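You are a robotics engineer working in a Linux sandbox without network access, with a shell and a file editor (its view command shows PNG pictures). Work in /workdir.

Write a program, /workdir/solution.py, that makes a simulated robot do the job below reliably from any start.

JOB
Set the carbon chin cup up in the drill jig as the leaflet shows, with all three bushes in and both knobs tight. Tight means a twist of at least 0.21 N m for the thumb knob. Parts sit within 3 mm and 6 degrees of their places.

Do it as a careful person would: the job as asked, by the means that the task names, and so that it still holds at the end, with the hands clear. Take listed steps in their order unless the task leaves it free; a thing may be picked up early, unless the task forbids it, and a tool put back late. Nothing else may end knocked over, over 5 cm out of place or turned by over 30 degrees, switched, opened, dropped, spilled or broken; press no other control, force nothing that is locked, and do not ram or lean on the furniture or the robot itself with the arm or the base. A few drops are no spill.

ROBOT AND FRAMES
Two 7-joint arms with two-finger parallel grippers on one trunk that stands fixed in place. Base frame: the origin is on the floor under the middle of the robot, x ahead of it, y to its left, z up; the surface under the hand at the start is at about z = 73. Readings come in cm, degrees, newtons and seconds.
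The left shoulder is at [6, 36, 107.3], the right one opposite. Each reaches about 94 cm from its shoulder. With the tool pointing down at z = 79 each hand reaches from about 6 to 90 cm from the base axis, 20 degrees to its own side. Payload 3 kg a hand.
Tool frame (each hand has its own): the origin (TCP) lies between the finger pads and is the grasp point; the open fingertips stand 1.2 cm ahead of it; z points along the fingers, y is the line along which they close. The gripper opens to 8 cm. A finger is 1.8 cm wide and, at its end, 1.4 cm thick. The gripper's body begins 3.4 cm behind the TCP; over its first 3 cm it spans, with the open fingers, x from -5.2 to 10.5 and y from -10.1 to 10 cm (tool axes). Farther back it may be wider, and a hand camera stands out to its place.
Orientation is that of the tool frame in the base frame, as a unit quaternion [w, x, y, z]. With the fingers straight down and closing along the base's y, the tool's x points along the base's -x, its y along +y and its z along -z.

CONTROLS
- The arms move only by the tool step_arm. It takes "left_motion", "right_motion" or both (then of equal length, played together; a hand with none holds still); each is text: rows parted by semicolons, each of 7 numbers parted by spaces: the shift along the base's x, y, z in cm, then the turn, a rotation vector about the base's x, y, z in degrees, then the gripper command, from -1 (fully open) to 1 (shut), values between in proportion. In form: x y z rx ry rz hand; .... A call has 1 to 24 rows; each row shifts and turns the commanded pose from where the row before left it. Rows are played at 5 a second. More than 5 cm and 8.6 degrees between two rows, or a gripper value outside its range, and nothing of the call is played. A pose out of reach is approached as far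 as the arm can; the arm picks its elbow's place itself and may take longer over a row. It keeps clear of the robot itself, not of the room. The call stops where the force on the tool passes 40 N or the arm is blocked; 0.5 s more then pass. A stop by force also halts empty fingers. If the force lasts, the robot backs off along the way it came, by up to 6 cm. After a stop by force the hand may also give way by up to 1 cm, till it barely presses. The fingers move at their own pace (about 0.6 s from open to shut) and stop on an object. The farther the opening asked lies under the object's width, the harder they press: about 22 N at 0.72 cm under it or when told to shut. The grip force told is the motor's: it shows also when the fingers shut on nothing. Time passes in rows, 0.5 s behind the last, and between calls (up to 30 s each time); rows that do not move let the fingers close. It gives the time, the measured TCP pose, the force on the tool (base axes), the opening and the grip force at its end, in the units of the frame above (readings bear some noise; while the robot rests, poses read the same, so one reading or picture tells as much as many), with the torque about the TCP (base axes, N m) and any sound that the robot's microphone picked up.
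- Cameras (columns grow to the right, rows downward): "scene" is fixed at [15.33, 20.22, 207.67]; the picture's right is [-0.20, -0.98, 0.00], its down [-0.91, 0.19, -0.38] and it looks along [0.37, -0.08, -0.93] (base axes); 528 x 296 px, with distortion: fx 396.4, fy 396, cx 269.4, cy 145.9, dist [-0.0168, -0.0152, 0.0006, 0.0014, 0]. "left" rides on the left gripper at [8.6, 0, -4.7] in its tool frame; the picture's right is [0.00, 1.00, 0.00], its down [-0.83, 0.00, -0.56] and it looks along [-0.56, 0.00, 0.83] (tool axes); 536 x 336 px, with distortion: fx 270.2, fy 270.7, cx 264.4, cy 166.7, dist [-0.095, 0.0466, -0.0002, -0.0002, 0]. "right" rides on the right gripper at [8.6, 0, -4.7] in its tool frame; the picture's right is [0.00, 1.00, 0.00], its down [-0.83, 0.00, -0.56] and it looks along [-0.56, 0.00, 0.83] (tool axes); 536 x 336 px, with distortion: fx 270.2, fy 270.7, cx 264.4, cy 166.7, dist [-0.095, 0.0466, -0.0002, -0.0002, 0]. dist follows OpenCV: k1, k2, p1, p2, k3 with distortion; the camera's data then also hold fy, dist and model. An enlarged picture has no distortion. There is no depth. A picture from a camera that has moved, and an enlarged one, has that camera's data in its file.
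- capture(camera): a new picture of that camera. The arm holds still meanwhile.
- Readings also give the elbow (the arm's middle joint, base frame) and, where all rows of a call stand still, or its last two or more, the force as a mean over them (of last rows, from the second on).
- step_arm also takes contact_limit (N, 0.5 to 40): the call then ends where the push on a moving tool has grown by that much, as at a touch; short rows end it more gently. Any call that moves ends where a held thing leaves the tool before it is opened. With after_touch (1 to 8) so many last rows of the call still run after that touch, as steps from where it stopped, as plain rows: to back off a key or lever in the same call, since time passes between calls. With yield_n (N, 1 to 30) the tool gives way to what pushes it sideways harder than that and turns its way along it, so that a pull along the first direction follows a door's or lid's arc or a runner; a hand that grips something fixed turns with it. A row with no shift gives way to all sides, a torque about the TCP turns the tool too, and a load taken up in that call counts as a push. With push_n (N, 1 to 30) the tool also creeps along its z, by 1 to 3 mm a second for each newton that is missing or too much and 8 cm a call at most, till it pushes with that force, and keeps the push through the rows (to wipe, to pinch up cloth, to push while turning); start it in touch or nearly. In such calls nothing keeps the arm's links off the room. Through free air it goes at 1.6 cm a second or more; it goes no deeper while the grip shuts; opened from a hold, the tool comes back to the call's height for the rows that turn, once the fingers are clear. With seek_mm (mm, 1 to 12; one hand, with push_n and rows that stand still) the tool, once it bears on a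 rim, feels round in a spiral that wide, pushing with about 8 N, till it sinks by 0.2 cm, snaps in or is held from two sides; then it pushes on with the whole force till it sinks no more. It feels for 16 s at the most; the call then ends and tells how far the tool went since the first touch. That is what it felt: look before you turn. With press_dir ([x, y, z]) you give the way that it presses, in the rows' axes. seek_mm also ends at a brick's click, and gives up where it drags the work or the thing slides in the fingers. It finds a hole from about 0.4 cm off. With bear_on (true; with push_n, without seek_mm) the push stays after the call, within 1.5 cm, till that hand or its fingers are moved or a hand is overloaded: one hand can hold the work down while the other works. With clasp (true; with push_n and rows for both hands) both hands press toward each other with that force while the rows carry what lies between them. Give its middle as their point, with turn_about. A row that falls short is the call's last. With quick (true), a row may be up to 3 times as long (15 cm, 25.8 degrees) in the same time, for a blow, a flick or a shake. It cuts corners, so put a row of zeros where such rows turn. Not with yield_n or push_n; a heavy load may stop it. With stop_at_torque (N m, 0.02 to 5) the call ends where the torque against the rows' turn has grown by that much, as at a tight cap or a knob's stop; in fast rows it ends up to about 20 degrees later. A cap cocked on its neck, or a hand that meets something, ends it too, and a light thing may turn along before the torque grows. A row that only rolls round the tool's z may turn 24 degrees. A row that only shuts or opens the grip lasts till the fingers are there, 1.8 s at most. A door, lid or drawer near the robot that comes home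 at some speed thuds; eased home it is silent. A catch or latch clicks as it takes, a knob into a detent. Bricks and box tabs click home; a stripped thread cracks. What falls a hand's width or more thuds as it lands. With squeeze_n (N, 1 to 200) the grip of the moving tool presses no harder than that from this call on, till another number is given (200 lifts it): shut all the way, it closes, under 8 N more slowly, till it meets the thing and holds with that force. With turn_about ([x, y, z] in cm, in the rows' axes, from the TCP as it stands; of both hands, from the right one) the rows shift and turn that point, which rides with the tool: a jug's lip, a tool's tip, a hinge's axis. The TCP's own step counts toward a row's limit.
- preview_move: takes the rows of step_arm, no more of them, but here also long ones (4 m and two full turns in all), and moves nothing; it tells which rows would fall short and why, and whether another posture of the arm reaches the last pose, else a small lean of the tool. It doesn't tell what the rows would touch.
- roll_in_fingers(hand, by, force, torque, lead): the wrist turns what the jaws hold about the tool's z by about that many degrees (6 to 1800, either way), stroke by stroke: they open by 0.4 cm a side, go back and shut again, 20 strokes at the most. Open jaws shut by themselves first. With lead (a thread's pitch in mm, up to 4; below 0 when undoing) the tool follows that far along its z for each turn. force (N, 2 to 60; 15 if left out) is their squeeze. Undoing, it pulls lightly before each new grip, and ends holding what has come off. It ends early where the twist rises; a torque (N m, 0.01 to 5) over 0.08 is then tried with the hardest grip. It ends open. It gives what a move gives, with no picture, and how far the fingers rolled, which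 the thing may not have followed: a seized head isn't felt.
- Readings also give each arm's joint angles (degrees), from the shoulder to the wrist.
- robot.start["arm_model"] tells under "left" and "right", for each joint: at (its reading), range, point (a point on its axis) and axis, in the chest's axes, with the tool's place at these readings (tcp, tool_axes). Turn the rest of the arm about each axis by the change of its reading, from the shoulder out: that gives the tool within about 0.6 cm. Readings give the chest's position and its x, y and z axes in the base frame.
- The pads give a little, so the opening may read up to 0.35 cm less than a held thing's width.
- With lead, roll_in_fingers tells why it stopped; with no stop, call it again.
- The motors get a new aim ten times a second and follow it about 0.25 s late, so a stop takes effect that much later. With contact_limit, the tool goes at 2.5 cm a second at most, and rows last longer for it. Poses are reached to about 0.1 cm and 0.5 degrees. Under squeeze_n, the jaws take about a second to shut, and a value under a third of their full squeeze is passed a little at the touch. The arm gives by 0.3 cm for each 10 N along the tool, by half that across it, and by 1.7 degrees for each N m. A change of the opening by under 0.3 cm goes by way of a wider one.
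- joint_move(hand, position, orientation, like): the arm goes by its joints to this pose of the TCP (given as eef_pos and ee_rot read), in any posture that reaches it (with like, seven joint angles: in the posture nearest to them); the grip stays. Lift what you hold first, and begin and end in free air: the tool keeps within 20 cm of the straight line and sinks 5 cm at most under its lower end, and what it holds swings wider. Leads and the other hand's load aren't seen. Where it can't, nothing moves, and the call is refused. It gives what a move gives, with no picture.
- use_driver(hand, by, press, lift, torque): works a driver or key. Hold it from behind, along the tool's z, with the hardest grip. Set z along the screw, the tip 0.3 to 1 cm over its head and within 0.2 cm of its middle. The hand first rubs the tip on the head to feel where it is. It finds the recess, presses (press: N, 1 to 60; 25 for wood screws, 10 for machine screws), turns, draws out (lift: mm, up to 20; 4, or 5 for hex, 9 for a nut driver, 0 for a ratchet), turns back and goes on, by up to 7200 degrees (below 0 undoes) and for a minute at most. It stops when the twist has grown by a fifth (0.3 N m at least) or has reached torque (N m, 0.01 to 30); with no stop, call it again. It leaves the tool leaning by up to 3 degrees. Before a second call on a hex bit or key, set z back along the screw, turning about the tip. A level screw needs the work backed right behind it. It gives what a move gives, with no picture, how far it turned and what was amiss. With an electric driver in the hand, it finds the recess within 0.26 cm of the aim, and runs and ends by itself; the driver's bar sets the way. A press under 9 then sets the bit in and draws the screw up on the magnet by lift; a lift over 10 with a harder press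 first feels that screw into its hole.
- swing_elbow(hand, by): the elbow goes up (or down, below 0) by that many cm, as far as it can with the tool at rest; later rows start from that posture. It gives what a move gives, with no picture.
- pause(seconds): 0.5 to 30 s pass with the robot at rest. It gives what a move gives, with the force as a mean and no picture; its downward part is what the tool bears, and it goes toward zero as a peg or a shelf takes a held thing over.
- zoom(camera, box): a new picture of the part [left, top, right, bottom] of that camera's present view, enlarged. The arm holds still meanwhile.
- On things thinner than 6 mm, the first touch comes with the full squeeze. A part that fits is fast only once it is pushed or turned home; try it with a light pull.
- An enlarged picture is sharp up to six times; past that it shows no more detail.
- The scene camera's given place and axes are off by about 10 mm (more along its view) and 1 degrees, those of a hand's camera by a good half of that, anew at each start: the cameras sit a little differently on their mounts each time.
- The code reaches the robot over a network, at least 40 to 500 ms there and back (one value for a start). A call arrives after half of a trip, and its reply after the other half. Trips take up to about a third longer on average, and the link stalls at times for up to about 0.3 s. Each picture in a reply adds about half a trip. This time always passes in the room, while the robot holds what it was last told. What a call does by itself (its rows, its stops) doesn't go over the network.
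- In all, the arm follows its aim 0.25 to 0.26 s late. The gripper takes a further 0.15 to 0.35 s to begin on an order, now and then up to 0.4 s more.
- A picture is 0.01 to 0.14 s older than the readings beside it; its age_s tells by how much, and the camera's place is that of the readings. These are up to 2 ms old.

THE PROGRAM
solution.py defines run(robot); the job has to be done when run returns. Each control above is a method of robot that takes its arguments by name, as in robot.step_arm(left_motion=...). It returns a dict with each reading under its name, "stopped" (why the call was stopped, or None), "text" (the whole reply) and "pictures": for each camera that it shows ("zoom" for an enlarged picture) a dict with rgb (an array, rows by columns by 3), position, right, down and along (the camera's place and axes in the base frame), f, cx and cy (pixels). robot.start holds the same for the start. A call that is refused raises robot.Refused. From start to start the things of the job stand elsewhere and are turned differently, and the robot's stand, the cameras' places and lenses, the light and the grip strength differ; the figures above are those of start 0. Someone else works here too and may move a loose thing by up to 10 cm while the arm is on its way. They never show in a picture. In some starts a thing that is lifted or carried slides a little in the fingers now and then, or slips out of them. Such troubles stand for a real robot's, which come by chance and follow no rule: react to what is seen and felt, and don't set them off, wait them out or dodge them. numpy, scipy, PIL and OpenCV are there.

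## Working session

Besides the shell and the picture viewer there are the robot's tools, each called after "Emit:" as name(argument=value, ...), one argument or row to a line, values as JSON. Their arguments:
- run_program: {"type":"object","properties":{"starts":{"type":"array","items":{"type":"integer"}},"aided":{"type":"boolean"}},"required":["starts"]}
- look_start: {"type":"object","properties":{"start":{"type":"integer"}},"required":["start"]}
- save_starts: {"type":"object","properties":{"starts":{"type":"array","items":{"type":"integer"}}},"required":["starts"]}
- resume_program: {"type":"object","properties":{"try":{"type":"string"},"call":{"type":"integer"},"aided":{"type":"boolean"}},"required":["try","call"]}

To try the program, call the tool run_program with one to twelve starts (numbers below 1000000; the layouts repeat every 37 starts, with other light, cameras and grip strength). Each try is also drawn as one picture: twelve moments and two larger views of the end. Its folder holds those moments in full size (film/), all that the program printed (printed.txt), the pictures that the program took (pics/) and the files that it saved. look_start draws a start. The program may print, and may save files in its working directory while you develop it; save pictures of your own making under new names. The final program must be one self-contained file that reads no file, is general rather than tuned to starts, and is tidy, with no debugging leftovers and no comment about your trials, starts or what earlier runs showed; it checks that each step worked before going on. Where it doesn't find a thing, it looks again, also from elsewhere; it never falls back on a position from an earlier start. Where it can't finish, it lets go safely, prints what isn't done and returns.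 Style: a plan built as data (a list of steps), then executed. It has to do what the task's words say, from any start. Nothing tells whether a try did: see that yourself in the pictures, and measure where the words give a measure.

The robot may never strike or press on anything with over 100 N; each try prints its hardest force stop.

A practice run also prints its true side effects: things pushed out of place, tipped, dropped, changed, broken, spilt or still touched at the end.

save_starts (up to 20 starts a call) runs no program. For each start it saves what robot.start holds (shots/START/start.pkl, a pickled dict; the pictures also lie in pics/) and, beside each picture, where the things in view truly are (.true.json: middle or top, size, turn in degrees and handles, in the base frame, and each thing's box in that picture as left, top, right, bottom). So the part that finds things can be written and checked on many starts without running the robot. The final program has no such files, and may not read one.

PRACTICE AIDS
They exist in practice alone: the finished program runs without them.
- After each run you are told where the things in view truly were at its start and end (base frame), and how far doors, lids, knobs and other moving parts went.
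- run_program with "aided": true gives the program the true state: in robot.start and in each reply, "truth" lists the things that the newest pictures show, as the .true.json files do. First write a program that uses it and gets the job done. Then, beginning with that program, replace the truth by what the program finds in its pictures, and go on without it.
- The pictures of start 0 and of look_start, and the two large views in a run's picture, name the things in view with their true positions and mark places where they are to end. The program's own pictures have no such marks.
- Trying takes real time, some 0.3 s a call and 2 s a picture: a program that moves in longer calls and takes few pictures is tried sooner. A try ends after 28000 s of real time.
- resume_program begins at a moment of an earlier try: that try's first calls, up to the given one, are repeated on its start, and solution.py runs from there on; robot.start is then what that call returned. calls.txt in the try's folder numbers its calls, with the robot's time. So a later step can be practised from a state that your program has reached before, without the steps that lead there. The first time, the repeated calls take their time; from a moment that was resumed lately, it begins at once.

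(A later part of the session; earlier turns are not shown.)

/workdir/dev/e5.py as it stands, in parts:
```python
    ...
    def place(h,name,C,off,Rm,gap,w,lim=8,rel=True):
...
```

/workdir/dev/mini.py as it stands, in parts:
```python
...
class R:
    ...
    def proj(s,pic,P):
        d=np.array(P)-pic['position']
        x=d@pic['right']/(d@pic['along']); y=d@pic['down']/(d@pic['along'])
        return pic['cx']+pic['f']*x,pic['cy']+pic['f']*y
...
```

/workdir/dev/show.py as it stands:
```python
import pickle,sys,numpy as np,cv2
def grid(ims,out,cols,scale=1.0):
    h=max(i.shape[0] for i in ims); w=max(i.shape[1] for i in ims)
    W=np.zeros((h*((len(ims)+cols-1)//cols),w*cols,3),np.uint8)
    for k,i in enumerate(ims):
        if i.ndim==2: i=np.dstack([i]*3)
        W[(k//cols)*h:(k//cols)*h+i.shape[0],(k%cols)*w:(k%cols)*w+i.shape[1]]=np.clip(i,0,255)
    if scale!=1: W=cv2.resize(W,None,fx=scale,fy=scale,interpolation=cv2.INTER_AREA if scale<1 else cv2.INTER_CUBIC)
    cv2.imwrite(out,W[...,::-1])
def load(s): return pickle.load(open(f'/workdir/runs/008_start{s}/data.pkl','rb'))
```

View /workdir/pics/a.png

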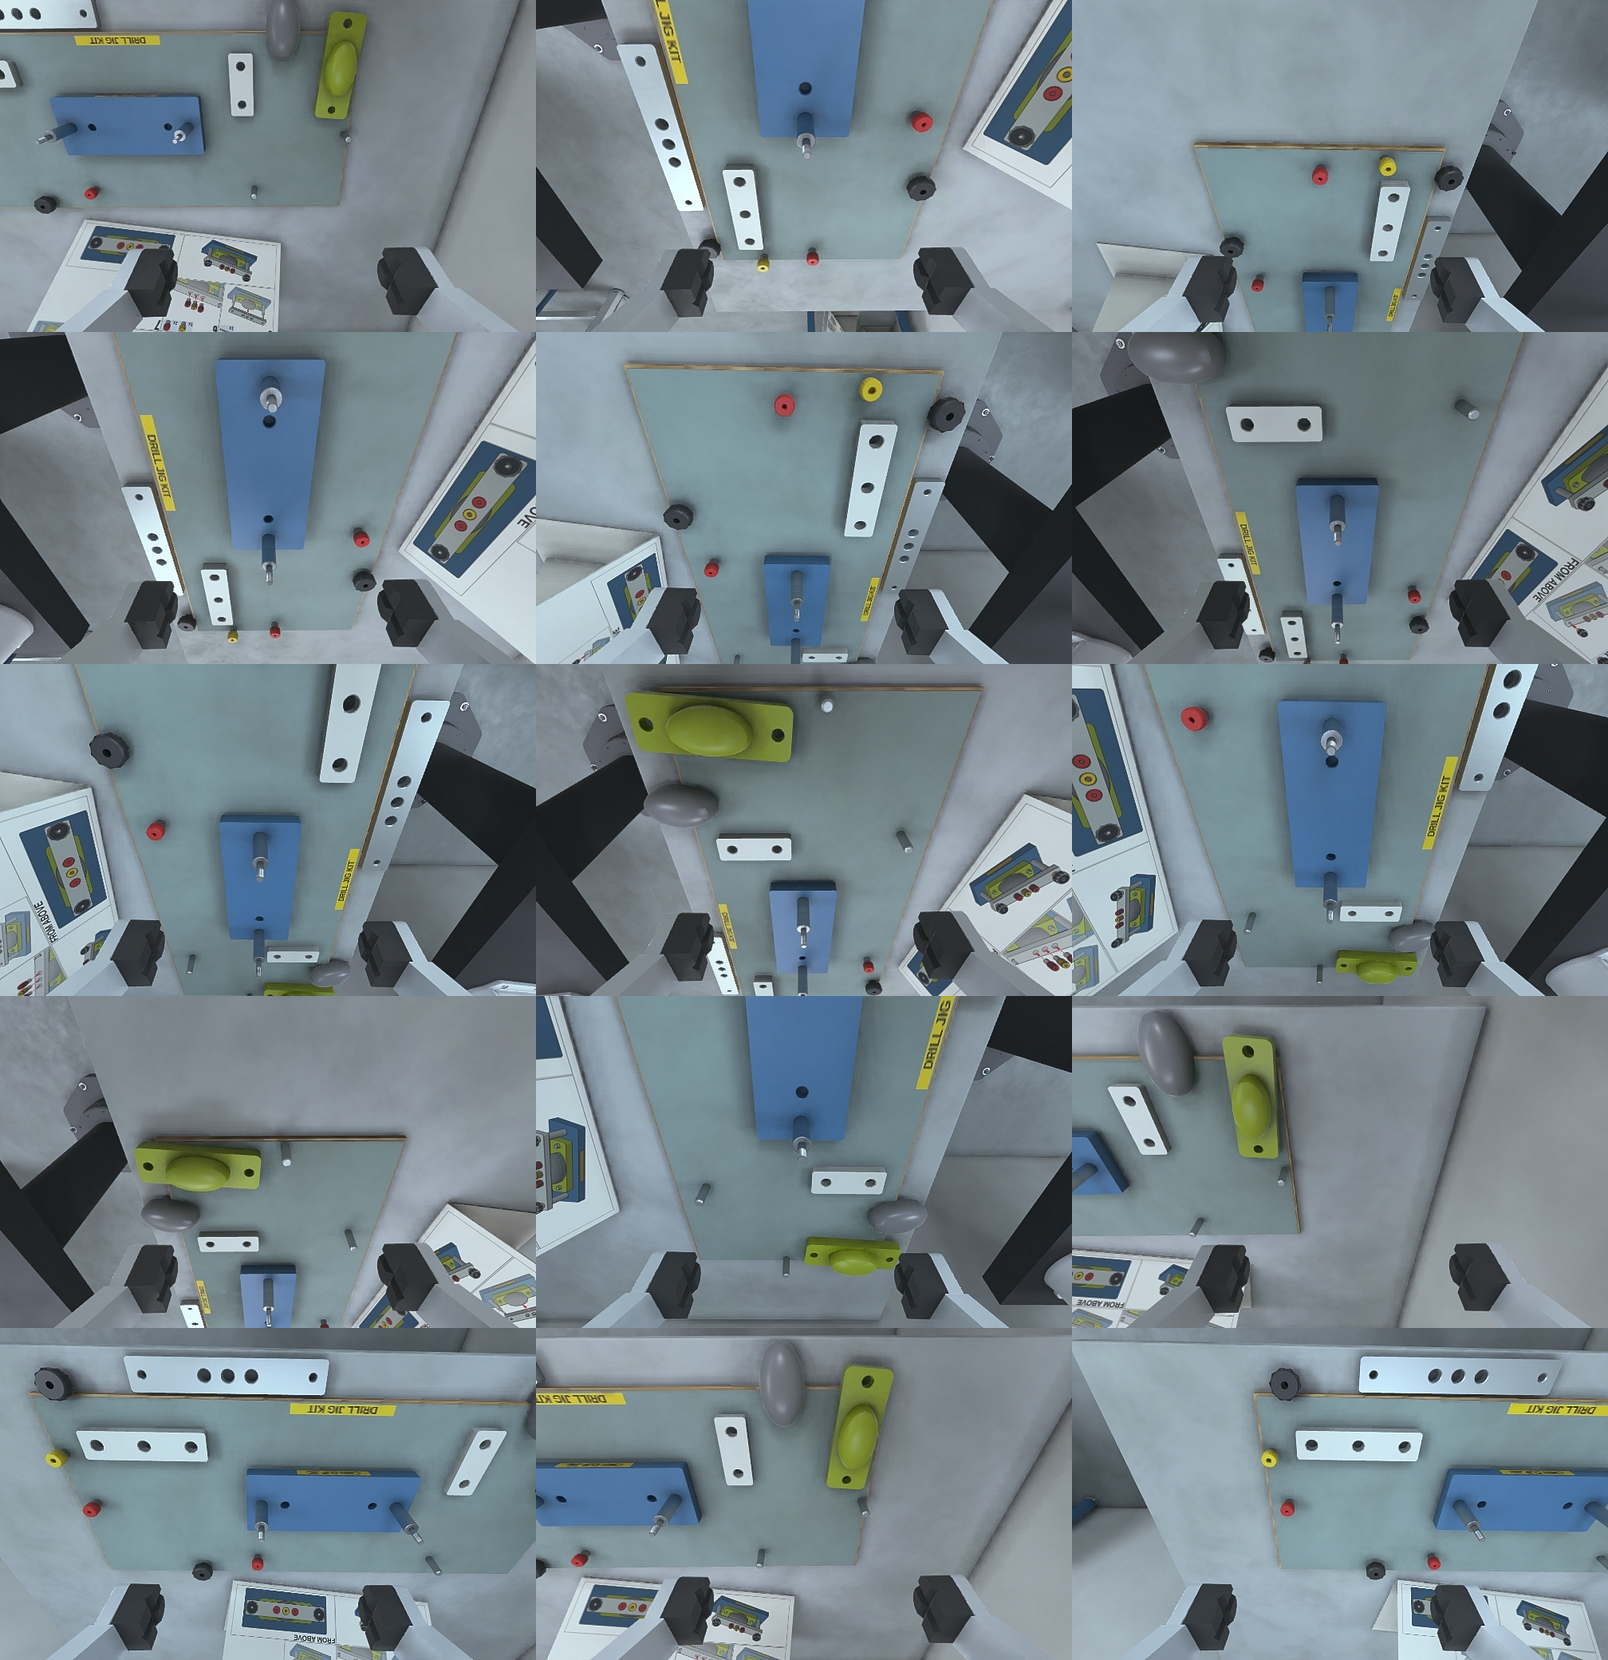

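```bash
cd /workdir; mkdir -p src; cat > src/10_geometry.py <<'E'
import cv2
import numpy as np
from scipy import ndimage
from scipy.spatial import ConvexHull, cKDTree
from scipy.spatial.transform import Rotation

# ---------------------------------------------------------------------------
# Geometry. Lengths are in cm, angles in degrees, poses are 4 x 4 matrices.
# ---------------------------------------------------------------------------

X, Y, Z = np.eye(3)


def unit(vector):
    return vector / np.maximum(np.linalg.norm(vector, axis=-1, keepdims=True), 1e-9)


def shift(*offset):
    pose = np.eye(4)
    pose[:3, 3] = np.ravel(offset)
    return pose


def turn(vector):
    """The pose of a rotation vector."""
    pose = np.eye(4)
    pose[:3, :3] = cv2.Rodrigues(np.radians(np.asarray(vector, float)))[0]
    return pose


def turn_of(pose):
    return Rotation.from_matrix(pose[:3, :3]).as_rotvec(degrees=True)


def swing(start, end):
    """The shortest rotation vector that takes one direction to another."""
    axis = np.cross(start, end)
    if np.linalg.norm(axis) < 1e-6:
        axis = np.cross(start, X if abs(start[0]) < 0.9 else Y)
    return unit(axis) * angle(start, end)


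def angle(first, second):
    return np.degrees(np.arccos(np.clip(unit(first) @ unit(second), -1, 1)))


def bearing(vector):
    return np.degrees(np.arctan2(vector[1], vector[0]))


def heading(degrees):
    return turn(degrees * Z)[:3, 0]


def invert(pose):
    return np.linalg.inv(pose)


def apply(pose, points):
    return points @ pose[:3, :3].T + pose[:3, 3]


def placed(pose, local, point):
    """The pose, shifted so that its local point lies at the given point."""
    return shift(point - apply(pose, local)) @ pose


def nudged(pose, change):
    """The pose after a shift and a turn in its own axes."""
    return pose @ shift(change[:3]) @ turn(change[3:])


def oval(half_x, half_y, z, x=0.0, y=0.0):
    arc = np.linspace(0, 2 * np.pi, 32, endpoint=False)
    return np.stack([x + half_x * np.cos(arc), y + half_y * np.sin(arc), np.full(32, z)], 1)


def circle(radius, z, x=0.0, y=0.0):
    return oval(radius, radius, z, x, y)


def rectangle(half_x, half_y, corner, z, x=0.0, y=0.0):
    quarters = [(1, 1), (-1, 1), (-1, -1), (1, -1)]
    return np.array([[x + sx * (half_x - corner) + corner * np.cos(arc),
                      y + sy * (half_y - corner) + corner * np.sin(arc), z]
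                     for k, (sx, sy) in enumerate(quarters)
                     for arc in (k + np.linspace(0, 1, 4)) * np.pi / 2])


def box(xs, ys, zs):
    return np.array([[x, y, z] for x in xs for y in ys for z in zs], float)


class Solid:
    """A convex body round some sets of points."""

    def __init__(self, *point_sets):
        self.corners = np.vstack(point_sets)
        self.hull = ConvexHull(self.corners)
        self.planes = np.unique(self.hull.equations.round(4), axis=0)
        self.middle = (self.corners.min(0) + self.corners.max(0)) / 2
        self.radius = np.linalg.norm(self.corners - self.middle, axis=1).max()

    def distance(self, points):
        """How far the points lie outside at the least; negative inside."""
        return (points @ self.planes[:, :3].T + self.planes[:, 3]).max(1)

    def hides(self, points, eye):
        """Which of the points the body hides from the eye."""
        outside = points @ self.planes[:, :3].T + self.planes[:, 3] + 0.015
        slope = (eye - points) @ self.planes[:, :3].T + 1e-12
        meets = -outside / slope
        return np.where(slope < 0, meets, 0).max(1) < np.where(slope > 0, meets, 1).min(1)

    def skin(self, step):
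        """Points about a step apart all over the surface."""
        points = [self.corners]
        for a, b, c in self.corners[self.hull.simplices]:
            count = int(max(np.linalg.norm([b - a, c - b, a - c], axis=1)) / step * 1.5) + 2
            u, v = np.meshgrid(*[np.linspace(0, 1, count)] * 2)
            inside = u + v <= 1.0001
            points.append(a + np.outer(u[inside], b - a) + np.outer(v[inside], c - a))
        points = np.vstack(points)
        return points[np.unique(np.round(points / step), axis=0, return_index=True)[1]]


class Shape:
    """Convex solids with the rims that show on them. z is up from the underside."""

    def __init__(self, solids, rims=(), round_part=False):
        self.solids, self.rims, self.round = solids, rims, round_part
        self.corners = np.vstack([solid.corners for solid in solids])
        self.size = np.ptp(self.corners, axis=0)
        self.middle = self.corners.min(0) + self.size / 2
        self.radius = np.linalg.norm(self.corners - self.middle, axis=1).max()
        self.skin = np.vstack([solid.skin(0.4) for solid in solids])


E
cat > src/20_kit.py <<'E'
# ---------------------------------------------------------------------------
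# The kit. The jig's frame lies under the middle of its base, x along it to the robot's left.
# ---------------------------------------------------------------------------

BASE_TOP, SHOULDER_TOP, STUD_TOP = 2.1, 7.0, 9.5
PIN_X, POST_X, BUSH_X = 6.4, 9.8, 2.6


def lathe(*profile, x=0.0):
    return Solid(*[circle(radius, z, x) for radius, z in profile])


def plate(half_x, half_y, corner, low, high, x=0.0, y=0.0):
    return Solid(*[rectangle(half_x, half_y, corner, z, x, y) for z in (low, high)])


def dome(*profile):
    return Solid(*[oval(half_x, half_y, z) for half_x, half_y, z in profile])


BASE = Shape([plate(12, 5, 0.4, 0, BASE_TOP)]
             + [lathe((0.9, BASE_TOP), (0.9, SHOULDER_TOP), x=x) for x in (-POST_X, POST_X)]
             + [lathe((0.4, SHOULDER_TOP), (0.4, STUD_TOP - 0.1), (0.3, STUD_TOP), x=x) for x in (-POST_X, POST_X)],
             [rectangle(12, 5, 0.4, BASE_TOP)] + [circle(0.9, SHOULDER_TOP, x) for x in (-POST_X, POST_X)])
PIN = Shape([lathe((0.48, 0), (0.6, 0.12), (0.6, 3.48), (0.48, 3.6))], [circle(0.6, z) for z in (0.12, 3.48)], True)
FORM = Shape([plate(7.8, 2.7, 0.7, 0, 1.6), dome((4.0, 2.2, 1.6), (4.0, 2.2, 3.0), (3.4, 1.85, 3.7), (2.0, 1.1, 4.15), (0.5, 0.3, 4.3))],
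             [rectangle(7.8, 2.7, 0.7, 1.6)] + [circle(0.65, 1.6, x) for x in (-PIN_X, PIN_X)])
CUP = Shape([dome((4.5, 2.5, 0), (4.5, 2.5, 1.5), (3.8, 2.1, 2.3), (2.2, 1.2, 2.85), (0.5, 0.3, 3.0))])
TEMPLATE = Shape([plate(11.4, 1.9, 0.4, 0, 1.2)],
                 [rectangle(11.4, 1.9, 0.4, 1.2)] + [circle(0.72, 1.2, x) for x in (-BUSH_X, 0, BUSH_X)]
                 + [circle(0.45, 1.2, x) for x in (-POST_X, POST_X)])
BUSH = Shape([lathe((0.62, 0), (0.7, 0.08), (0.7, 1.2)), lathe((0.96, 1.2), (0.96, 2.4), (0.86, 2.5))],
             [circle(0.86, 2.5), circle(0.3, 2.5)], True)
KNOB = Shape([lathe((0.8, 0), (0.8, 0.7)), lathe((1.58, 0.7), (1.58, 2.05), (1.4, 2.2))],
             [circle(1.4, 2.2), circle(0.36, 2.2)], True)


E
cat > src/30_vision.py <<'E'
# ---------------------------------------------------------------------------
# Fitting shapes to the edges in pictures
# ---------------------------------------------------------------------------

def sample(image, uv):
    """The image's values at an array of pixel places; zero outside."""
    grid = uv.reshape(-1, uv.shape[-2], 2).astype(np.float32)
    return cv2.remap(image, grid, None, cv2.INTER_LINEAR).reshape(uv.shape[:-1] + image.shape[2:])


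class View:
    """An undistorted picture from a hand's camera.

    mounts holds, for each camera, how it truly sits against its given place.
    blockers are the (solid, pose) pairs of the fingers that stand in the picture.
    """

    def __init__(self, picture, camera, mounts, blockers=()):
        self.rgb, self.camera, self.mounts, self.blockers = picture["rgb"], camera, mounts, list(blockers)
        self.f, self.centre = picture["f"], np.array([picture["cx"], picture["cy"]])
        self.given = shift(picture["position"])
        self.given[:3, :3] = Rotation.from_matrix(
            np.stack([picture["right"], picture["down"], picture["along"]], 1)).as_matrix()
        self.fields = {}

    @property
    def pose(self):
        return self.given @ self.mounts[self.camera]

    def project(self, points):
        local = apply(invert(self.pose), points)
        return self.centre + self.f * local[..., :2] / np.maximum(local[..., 2:], 0.5)

    def shows(self, uv, border=3):
        return ((uv > border) & (uv < np.array(self.rgb.shape[1::-1]) - 1 - border)).all(-1)

    def blocked(self, points):
        hidden = np.zeros(len(points), bool)
        for solid, pose in self.blockers:
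            back = invert(pose)
            hidden |= solid.hides(apply(back, points), apply(back, self.pose[:3, 3]))
        return hidden

    def scale(self, point):
        """Pixels to a cm at the point."""
        return self.f / max(apply(invert(self.pose), point)[2], 0.5)

    def at_height(self, uv, z):
        ray = self.pose[:3, :3] @ np.append((uv - self.centre) / self.f, 1)
        return self.pose[:3, 3] + ray * (z - self.pose[2, 3]) / ray[2]

    def edges(self, blur):
        """The colour edges at a blur in pixels, in units of a clear edge's steepness.

        The channels are the steepness times the cosine and the sine of twice the
        edge's direction, so that light-to-dark and dark-to-light read alike.
        """
        blur = 2 ** (max(round(np.log2(blur) * 2), 0) / 2)
        if blur not in self.fields:
            image = cv2.GaussianBlur(self.rgb.astype(np.float32), (0, 0), 0.8 * blur)
            dx, dy = (cv2.Sobel(image, -1, *order, scale=1 / 8) for order in ((1, 0), (0, 1)))
            field = np.dstack([(dx * dx - dy * dy).sum(2), 2 * (dx * dy).sum(2)])
            steepness = np.sqrt(np.hypot(field[..., 0], field[..., 1])) + 1e-6
            light = cv2.blur(image.mean(2), (15, 15))
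            clear = 2 * np.percentile(steepness[::3, ::3], 40) + (0.02 * light + 0.5) / blur
            self.fields[blur] = (field / (steepness * clear)[..., None]).astype(np.float16)
        return self.fields[blur].astype(np.float32)


def outline(shape, pose, view, spacing, others=()):
    """The shape's edges that the view shows: points in its own frame, their pixels and their normals."""
    to_camera = invert(view.pose) @ pose
    eye = invert(to_camera)[:3, 3]

    def pixels(points):
        local = apply(to_camera, points)
        return view.centre + view.f * local[:, :2] / np.maximum(local[:, 2:], 0.5)

    loops = [solid.corners[cv2.convexHull(pixels(solid.corners).astype(np.float32), returnPoints=False)[:, 0]]
             for solid in shape.solids]
    points, ahead = [], []
    for loop in loops + list(shape.rims):
        sides = np.roll(loop, -1, 0) - loop
        lengths = np.linalg.norm(sides, axis=1) + 1e-9
        ends = np.cumsum(lengths)
        count = max(int(ends[-1] / spacing), 10)
        along = (np.arange(count) + 0.5) * ends[-1] / count
        side = np.searchsorted(ends, along)
        points.append(loop[side] + sides[side] * (1 - (ends[side] - along) / lengths[side])[:, None])
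        ahead.append(sides[side] / lengths[side, None])
    points, ahead = np.vstack(points), np.vstack(ahead)
    uv = pixels(points)
    seen = view.shows(uv)
    for solid in shape.solids:
        seen[seen] = ~solid.hides(points[seen], eye)
    for solid, where in view.blockers + list(others):
        relative = invert(where) @ pose
        seen[seen] = ~solid.hides(apply(relative, points[seen]), apply(relative, eye))
    tangent = unit(pixels(points[seen] + 0.01 * ahead[seen]) - uv[seen])
    return points[seen], uv[seen], tangent[:, ::-1] * (1, -1)


def doubled(normal):
    return np.stack([normal[:, 0] ** 2 - normal[:, 1] ** 2, 2 * normal[:, 0] * normal[:, 1]], 1)


def nearest_edges(view, uv, normal, reach):
    """How far along each normal the best edge lies, in pixels, and how clear it is (0 to 1)."""
    blur = max(1.0, reach / 6)
    steps = np.arange(-int(reach / blur) - 2, int(reach / blur) + 3) * blur
    field = sample(view.edges(blur), uv[:, None] + steps[:, None] * normal[:, None])
    steepness = np.linalg.norm(field, axis=2)
    left, here, right = steepness[:, :-2], steepness[:, 1:-1], steepness[:, 2:]
    offset = steps[1:-1] + blur * np.clip((right - left) / (2 * np.maximum(2 * here - left - right, 1e-6)), -1, 1)
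    parallel = np.clip(np.einsum("nsk,nk->ns", field[:, 1:-1], doubled(normal)) / (here + 1e-6), 0, 1) ** 2
    clear = (here >= left) & (here > right)
    clear = clear * parallel * here ** 2 / (here ** 2 + 1)
    best = np.argmax(clear * here ** 0.3 * np.exp(-1.5 * (offset / reach) ** 2), 1)
    rows = np.arange(len(uv))
    return offset[rows, best], clear[rows, best]


def edge_equations(shape, pose, view, reach, others=()):
    """Weighted linear equations that pull the outline onto the picture's edges.

    Returns the slopes for a change of the shape's pose, those for a change of
    the camera's mount, the misses, and each outline point's agreement (0 to 1).
    """
    points, uv, normal = outline(shape, pose, view, max(0.1, shape.radius / 40), others)
    if len(points) < 8:
        return np.zeros((0, 6)), np.zeros((0, 6)), np.zeros(0), np.zeros(0)
    scale = view.scale(apply(pose, points.mean(0)))
    reach = max(reach * scale, 2.5)
    miss, clear = nearest_edges(view, uv, normal, reach)
    to_camera = invert(view.pose) @ pose
    local = apply(to_camera, points)
    pull = np.column_stack([normal, -(normal * local[:, :2]).sum(1) / local[:, 2]]) * view.f / local[:, 2:]
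    own = pull @ to_camera[:3, :3]
    by_pose = np.hstack([own, np.radians(np.cross(points, own))])
    by_mount = -np.hstack([pull, np.radians(np.cross(local, pull))])
    spread = np.hypot(0.5, 0.02 * scale)
    weight = np.sqrt(clear / (1 + (miss / (0.35 * reach)) ** 2) ** 2) / (3 * spread)
    agreement = clear * np.exp(-0.5 * (miss / (2 * spread)) ** 2)
    return by_pose * weight[:, None], by_mount * weight[:, None], miss * weight, agreement


def fit(shape, pose, views, reach=0.4, others=(), trust=(2, 2, 2, 20, 20, 20)):
    """Refine a pose on the views' edges; returns it with the share of its outline that they bear out.

    reach is how far off the pose may be, trust how well it is known along and about its own axes.
    """
    start, stiffness = pose, np.diag(1 / np.square(np.array(trust, float)))
    reaches = np.geomspace(reach, 0.06, max(2, int(np.log(reach / 0.06) / 0.3) + 1))
    for size in [reach, *reaches, 0.06]:
        parts = [edge_equations(shape, pose, view, size, others) for view in views]
        slopes, misses = np.vstack([p[0] for p in parts]), np.concatenate([p[2] for p in parts])
        moved = invert(start) @ pose
        drift = np.append(moved[:3, 3], turn_of(moved))
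        change = np.linalg.solve(slopes.T @ slopes + stiffness, slopes.T @ misses - stiffness @ drift)
        change[5] *= not shape.round
        pose = nudged(pose, change)
    agreement = np.concatenate([p[3] for p in parts])
    return pose, agreement.sum() / max(len(agreement), 20)


def calibrate(jig, views, mounts):
    """Fit the jig's level pose and the cameras' mounts together; the mounts are changed in place."""
    cameras = list(mounts)
    free = [0, 1, 2, 5]
    stiffness = np.diag(1 / np.square([5, 5, 5, 20] + [0.6, 0.6, 0.6, 1, 1, 1] * len(cameras)))
    for reach in (1.2, 1.2, 0.9, 0.7, 0.5, 0.35, 0.25, 0.18, 0.12, 0.1, 0.1):
        drift = np.concatenate([np.zeros(4)] + [np.append(m[:3, 3], turn_of(m)) for m in mounts.values()])
        matrix, target, shares = stiffness.copy(), -stiffness @ drift, []
        for view in views:
            by_pose, by_mount, misses, agreement = edge_equations(BASE, jig, view, reach)
            slopes = np.zeros((len(misses), len(target)))
            slopes[:, :4] = by_pose[:, free]
            slopes[:, 4 + 6 * cameras.index(view.camera):][:, :6] = by_mount
            matrix += slopes.T @ slopes
            target += slopes.T @ misses
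            shares.append(agreement.sum() / max(len(agreement), 20))
        change = np.linalg.solve(matrix, target)
        jig = jig @ shift(change[:3]) @ turn(change[3] * Z)
        for k, camera in enumerate(cameras):
            mounts[camera] = nudged(mounts[camera], change[4 + 6 * k:][:6])
    return jig, np.array(shares)


E
cat > dev/build.sh <<'E'
#!/bin/bash
cd /workdir; cat src/*.py > dev/core.py
E
chmod +x dev/build.sh; dev/build.sh
cat >> dev/show.py <<'E'
def overlay(core,shape,pose,view,scale=1,others=(),img=None,color=(255,0,255),sp=None):
    im=cv2.resize(view.rgb,None,fx=scale,fy=scale,interpolation=cv2.INTER_CUBIC) if img is None else img
    _,uv,_=core.outline(shape,pose,view,sp or max(0.08,shape.radius/60),others)
    for u,v in (uv+.5)*scale-.5: cv2.circle(im,(int(u*16),int(v*16)),12,color,-1,cv2.LINE_AA,4)
    return im
STARTS=[2,3,4,7,8,9,11,13,14,15,17,18]
E
cat > dev/t_cal.py <<'E'
import sys,time; sys.path.insert(0,'/workdir/dev')
from show import *; import core; from core import *
np.set_printoptions(precision=3,suppress=True,linewidth=200)
out={}
for s in STARTS:
    D=load(s); b=D['truth']['drill jig base'][0]['centre']
    mounts={'left':np.eye(4),'right':np.eye(4)}
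    V=[View(d['pic'],d['hand'],mounts) for d in D['data'] if d['tag']=='cal']
    t=time.time()
    jig,sh=calibrate(shift(b[0]+.5,b[1]-.4,74.3)@turn(91*Z),V,mounts)
    print(s,jig[:3,3]-[b[0],b[1],74],'%.2f'%bearing(jig[:3,0]),[np.append(m[:3,3],turn_of(m)).round(2) for m in mounts.values()],sh.round(2),'%.1fs'%(time.time()-t))
    out[s]=(jig,mounts)
    if s==int(sys.argv[1]): grid([overlay(core,BASE,jig,v,1.5) for v in V[:4]],'/workdir/pics/a.png',2)
pickle.dump(out,open('/workdir/dev/cal.pkl','wb'))
E
python3 dev/t_cal.py 9
```

```text
2 [ 0.067 -0.046  0.053] 89.80 [array([-0.85, -1.13, -0.88, -2.11,  1.97,  1.15]), array([-0.02, -0.11,  1.68, -0.12, -0.13, -0.04])] [0.2  0.07 0.12 0.16 0.33 0.78 0.86 0.88 0.84 0.7 ] 2.9s
3 [ 0.003  0.043 -0.033] 89.99 [array([ 0.45,  0.08, -0.33,  0.29, -0.18, -0.2 ]), array([-0.04,  0.08, -0.29, -0.12, -0.33, -0.37])] [0.73 0.81 0.72 0.7  0.81 0.75 0.86 0.71 0.86 0.79] 2.6s
4 [-0.011  0.077  0.005] 90.10 [array([ 0.11,  0.11, -0.65, -0.04,  0.29,  0.16]), array([ 0.27,  0.02, -0.65,  0.53, -0.29,  0.14])] [0.75 0.8  0.69 0.83 0.77 0.77 0.82 0.75 0.81 0.82] 2.4s
7 [ 0.077  0.041 -0.011] 89.92 [array([ 0.24,  0.25, -0.08,  0.84, -0.14,  0.17]), array([ 0.05, -0.21, -0.75,  0.4 , -0.  , -0.13])] [0.75 0.82 0.8  0.8  0.73 0.75 0.81 0.66 0.84 0.76] 2.9s
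8 [ 0.    -0.058  1.316] 90.33 [array([ 0.07,  0.11, -0.63, -1.46,  0.13, -0.34]), array([ 0.91,  0.71, -0.5 , -0.97, -1.34, -0.36])] [0.46 0.11 0.61 0.23 0.74 0.29 0.11 0.43 0.27 0.61] 2.7s
9 [0.002 0.038 0.088] 89.76 [array([-0.5 ,  0.26, -0.36, -0.07,  0.28,  0.43]), array([-0.04, -0.24, -0.57,  0.41,  0.66, -0.42])] [0.75 0.8  0.71 0.83 0.8  0.73 0.78 0.74 0.86 0.85] 2.4s
11 [ 0.08  -0.046  0.112] 89.97 [array([-0.24, -1.66,  0.17, -3.56,  0.72,  0.27]), array([ 0.13, -0.47,  1.25,  0.14, -0.49,  0.39])] [0.22 0.1  0.18 0.44 0.53 0.75 0.85 0.73 0.82 0.78] 2.9s
13 [-0.002 -0.031  0.027] 90.05 [array([-0.35, -0.37, -0.19, -0.04, -0.05, -0.57]), array([ 0.13, -0.17,  0.07,  0.25,  0.01,  0.21])] [0.72 0.81 0.72 0.78 0.78 0.77 0.83 0.73 0.81 0.85] 2.4s
14 [-0.037 -0.041 -0.007] 89.98 [array([-0.07, -0.1 , -1.76, -0.41, -0.15,  0.52]), array([ 0.53, -0.37, -0.6 , -0.03,  0.18,  0.06])] [0.7  0.79 0.71 0.76 0.8  0.77 0.85 0.74 0.83 0.84] 2.6s
15 [-0.036  0.035  0.889] 89.28 [array([ 0.09, -0.01, -1.98, -1.63,  0.02,  0.91]), array([ 0.51, -0.14, -0.39, -1.74, -0.82,  0.69])] [0.42 0.2  0.63 0.47 0.59 0.39 0.13 0.51 0.5  0.54] 2.8s
17 [ 0.079 -0.11   0.076] 89.31 [array([ 0.  , -0.52, -0.44, -1.73,  0.18,  0.42]), array([-0.  ,  0.09,  0.55,  0.28, -1.06,  0.31])] [0.19 0.21 0.26 0.45 0.69 0.68 0.62 0.59 0.47 0.4 ] 2.8s
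18 [-0.014 -0.038 -0.065] 89.82 [array([-0.11,  0.2 ,  0.12, -0.2 ,  0.22,  0.03]), array([ 0.53,  0.25, -0.11, -0.33,  0.2 ,  0.5 ])] [0.77 0.84 0.79 0.75 0.85 0.73 0.83 0.72 0.75 0.73] 2.8s
```

View /workdir/pics/a.png

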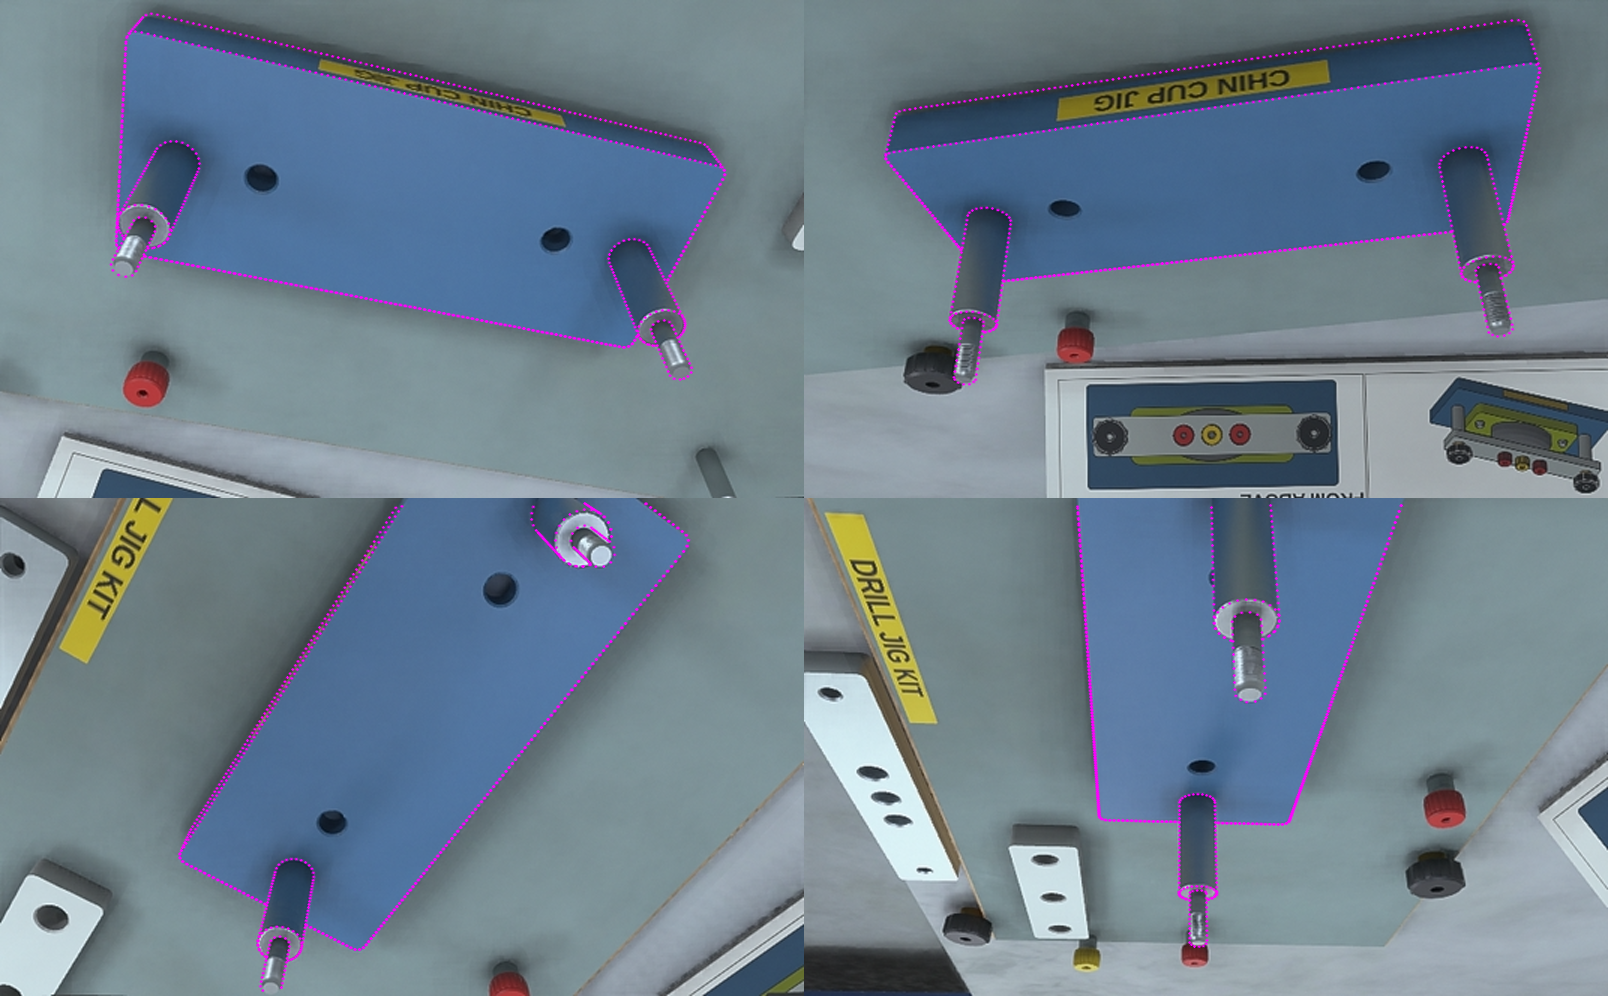

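```bash
cd /workdir && ls -la . dev src runs | head -80 && cat src/10_geometry.py
```

```text
.:
total 40
drwxr-xr-x  8 agent agent 4096 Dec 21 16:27 .
drwxr-xr-x 22 root  root  4096 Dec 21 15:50 ..
drwxr-xr-x  2 agent agent 4096 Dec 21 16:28 dev
drwxr-xr-x  2 agent agent 4096 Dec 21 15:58 pics
drwxr-xr-x 22 agent agent 4096 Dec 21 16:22 runs
drwxr-xr-x 22 agent agent 4096 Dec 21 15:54 shots
-rw-r--r--  1 agent agent 7442 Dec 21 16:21 solution.py
drwxr-xr-x  2 agent agent 4096 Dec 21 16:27 src
drwxr-xr-x  3 agent agent 4096 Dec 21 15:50 start0

dev:
total 76
drwxr-xr-x 2 agent agent  4096 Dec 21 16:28 .
drwxr-xr-x 8 agent agent  4096 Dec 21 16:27 ..
-rwxr-xr-x 1 agent agent    52 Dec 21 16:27 build.sh
-rw-r--r-- 1 agent agent  6037 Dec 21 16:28 cal.pkl
-rw-r--r-- 1 agent agent 16083 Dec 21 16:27 core.py
-rw-r--r-- 1 agent agent  1564 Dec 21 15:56 e1.py
-rw-r--r-- 1 agent agent  1461 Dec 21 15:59 e2.py
-rw-r--r-- 1 agent agent  1186 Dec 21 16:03 e3.py
-rw-r--r-- 1 agent agent  1630 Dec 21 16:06 e4.py
-rw-r--r-- 1 agent agent  2423 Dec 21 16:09 e5.py
-rw-r--r-- 1 agent agent  3833 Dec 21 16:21 e6.py
-rw-r--r-- 1 agent agent  3609 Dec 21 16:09 mini.py
-rw-r--r-- 1 agent agent   642 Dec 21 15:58 sheet.py
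-rw-r--r-- 1 agent agent  1022 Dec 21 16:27 show.py
-rw-r--r-- 1 agent agent   806 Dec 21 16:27 t_cal.py

runs:
total 88
drwxr-xr-x 22 agent agent 4096 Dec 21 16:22 .
drwxr-xr-x  8 agent agent 4096 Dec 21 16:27 ..
drwxr-xr-x  4 agent agent 4096 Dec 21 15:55 002_start0
drwxr-xr-x  4 agent agent 4096 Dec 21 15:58 003_start0
drwxr-xr-x  4 agent agent 4096 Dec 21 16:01 004_start0
drwxr-xr-x  4 agent agent 4096 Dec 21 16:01 004_start1
drwxr-xr-x  4 agent agent 4096 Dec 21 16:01 004_start2
drwxr-xr-x  4 agent agent 4096 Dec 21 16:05 005_start0
drwxr-xr-x  4 agent agent 4096 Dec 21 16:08 006_start0
drwxr-xr-x  4 agent agent 4096 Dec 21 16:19 007_start0
drwxr-xr-x  4 agent agent 4096 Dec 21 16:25 008_start11
drwxr-xr-x  4 agent agent 4096 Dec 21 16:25 008_start13
drwxr-xr-x  4 agent agent 4096 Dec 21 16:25 008_start14
drwxr-xr-x  4 agent agent 4096 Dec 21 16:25 008_start15
drwxr-xr-x  4 agent agent 4096 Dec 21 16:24 008_start17
drwxr-xr-x  4 agent agent 4096 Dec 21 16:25 008_start18
drwxr-xr-x  4 agent agent 4096 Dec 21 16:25 008_start2
drwxr-xr-x  4 agent agent 4096 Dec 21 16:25 008_start3
drwxr-xr-x  4 agent agent 4096 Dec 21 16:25 008_start4
drwxr-xr-x  4 agent agent 4096 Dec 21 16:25 008_start7
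drwxr-xr-x  4 agent agent 4096 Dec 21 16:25 008_start8
drwxr-xr-x  4 agent agent 4096 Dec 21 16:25 008_start9

src:
total 32
drwxr-xr-x 2 agent agent 4096 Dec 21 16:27 .
drwxr-xr-x 8 agent agent 4096 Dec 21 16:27 ..
-rw-r--r-- 1 agent agent 4678 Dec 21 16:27 10_geometry.py
-rw-r--r-- 1 agent agent 2040 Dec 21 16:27 20_kit.py
-rw-r--r-- 1 agent agent 9365 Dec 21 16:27 30_vision.py
import cv2
import numpy as np
from scipy import ndimage
from scipy.spatial import ConvexHull, cKDTree
from scipy.spatial.transform import Rotation

# ---------------------------------------------------------------------------
# Geometry. Lengths are in cm, angles in degrees, poses are 4 x 4 matrices.
# ---------------------------------------------------------------------------

X, Y, Z = np.eye(3)


def unit(vector):
    return vector / np.maximum(np.linalg.norm(vector, axis=-1, keepdims=True), 1e-9)


def shift(*offset):
    pose = np.eye(4)
    pose[:3, 3] = np.ravel(offset)
    return pose


def turn(vector):
    """The pose of a rotation vector."""
    pose = np.eye(4)
    pose[:3, :3] = cv2.Rodrigues(np.radians(np.asarray(vector, float)))[0]
    return pose


def turn_of(pose):
    return Rotation.from_matrix(pose[:3, :3]).as_rotvec(degrees=True)


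def swing(start, end):
    """The shortest rotation vector that takes one direction to another."""
    axis = np.cross(start, end)
    if np.linalg.norm(axis) < 1e-6:
        axis = np.cross(start, X if abs(start[0]) < 0.9 else Y)
    return unit(axis) * angle(start, end)


def angle(first, second):
    return np.degrees(np.arccos(np.clip(unit(first) @ unit(second), -1, 1)))


def bearing(vector):
    return np.degrees(np.arctan2(vector[1], vector[0]))


def heading(degrees):
    return turn(degrees * Z)[:3, 0]


def invert(pose):
    return np.linalg.inv(pose)


def apply(pose, points):
    return points @ pose[:3, :3].T + pose[:3, 3]


def placed(pose, local, point):
    """The pose, shifted so that its local point lies at the given point."""
    return shift(point - apply(pose, local)) @ pose


def nudged(pose, change):
    """The pose after a shift and a turn in its own axes."""
    return pose @ shift(change[:3]) @ turn(change[3:])


def oval(half_x, half_y, z, x=0.0, y=0.0):
    arc = np.linspace(0, 2 * np.pi, 32, endpoint=False)
    return np.stack([x + half_x * np.cos(arc), y + half_y * np.sin(arc), np.full(32, z)], 1)


def circle(radius, z, x=0.0, y=0.0):
    return oval(radius, radius, z, x, y)


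def rectangle(half_x, half_y, corner, z, x=0.0, y=0.0):
    quarters = [(1, 1), (-1, 1), (-1, -1), (1, -1)]
    return np.array([[x + sx * (half_x - corner) + corner * np.cos(arc),
                      y + sy * (half_y - corner) + corner * np.sin(arc), z]
                     for k, (sx, sy) in enumerate(quarters)
                     for arc in (k + np.linspace(0, 1, 4)) * np.pi / 2])


def box(xs, ys, zs):
    return np.array([[x, y, z] for x in xs for y in ys for z in zs], float)


class Solid:
    """A convex body round some sets of points."""

    def __init__(self, *point_sets):
        self.corners = np.vstack(point_sets)
        self.hull = ConvexHull(self.corners)
        self.planes = np.unique(self.hull.equations.round(4), axis=0)
        self.middle = (self.corners.min(0) + self.corners.max(0)) / 2
        self.radius = np.linalg.norm(self.corners - self.middle, axis=1).max()

    def distance(self, points):
        """How far the points lie outside at the least; negative inside."""
        return (points @ self.planes[:, :3].T + self.planes[:, 3]).max(1)

    def hides(self, points, eye):
        """Which of the points the body hides from the eye."""
        outside = points @ self.planes[:, :3].T + self.planes[:, 3] + 0.015
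        slope = (eye - points) @ self.planes[:, :3].T + 1e-12
        meets = -outside / slope
        return np.where(slope < 0, meets, 0).max(1) < np.where(slope > 0, meets, 1).min(1)

    def skin(self, step):
        """Points about a step apart all over the surface."""
        points = [self.corners]
        for a, b, c in self.corners[self.hull.simplices]:
            count = int(max(np.linalg.norm([b - a, c - b, a - c], axis=1)) / step * 1.5) + 2
            u, v = np.meshgrid(*[np.linspace(0, 1, count)] * 2)
            inside = u + v <= 1.0001
            points.append(a + np.outer(u[inside], b - a) + np.outer(v[inside], c - a))
        points = np.vstack(points)
        return points[np.unique(np.round(points / step), axis=0, return_index=True)[1]]


class Shape:
    """Convex solids with the rims that show on them. z is up from the underside."""

    def __init__(self, solids, rims=(), round_part=False):
        self.solids, self.rims, self.round = solids, rims, round_part
        self.corners = np.vstack([solid.corners for solid in solids])
        self.size = np.ptp(self.corners, axis=0)
        self.middle = self.corners.min(0) + self.size / 2
        self.radius = np.linalg.norm(self.corners - self.middle, axis=1).max()
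        self.skin = np.vstack([solid.skin(0.4) for solid in solids])
```

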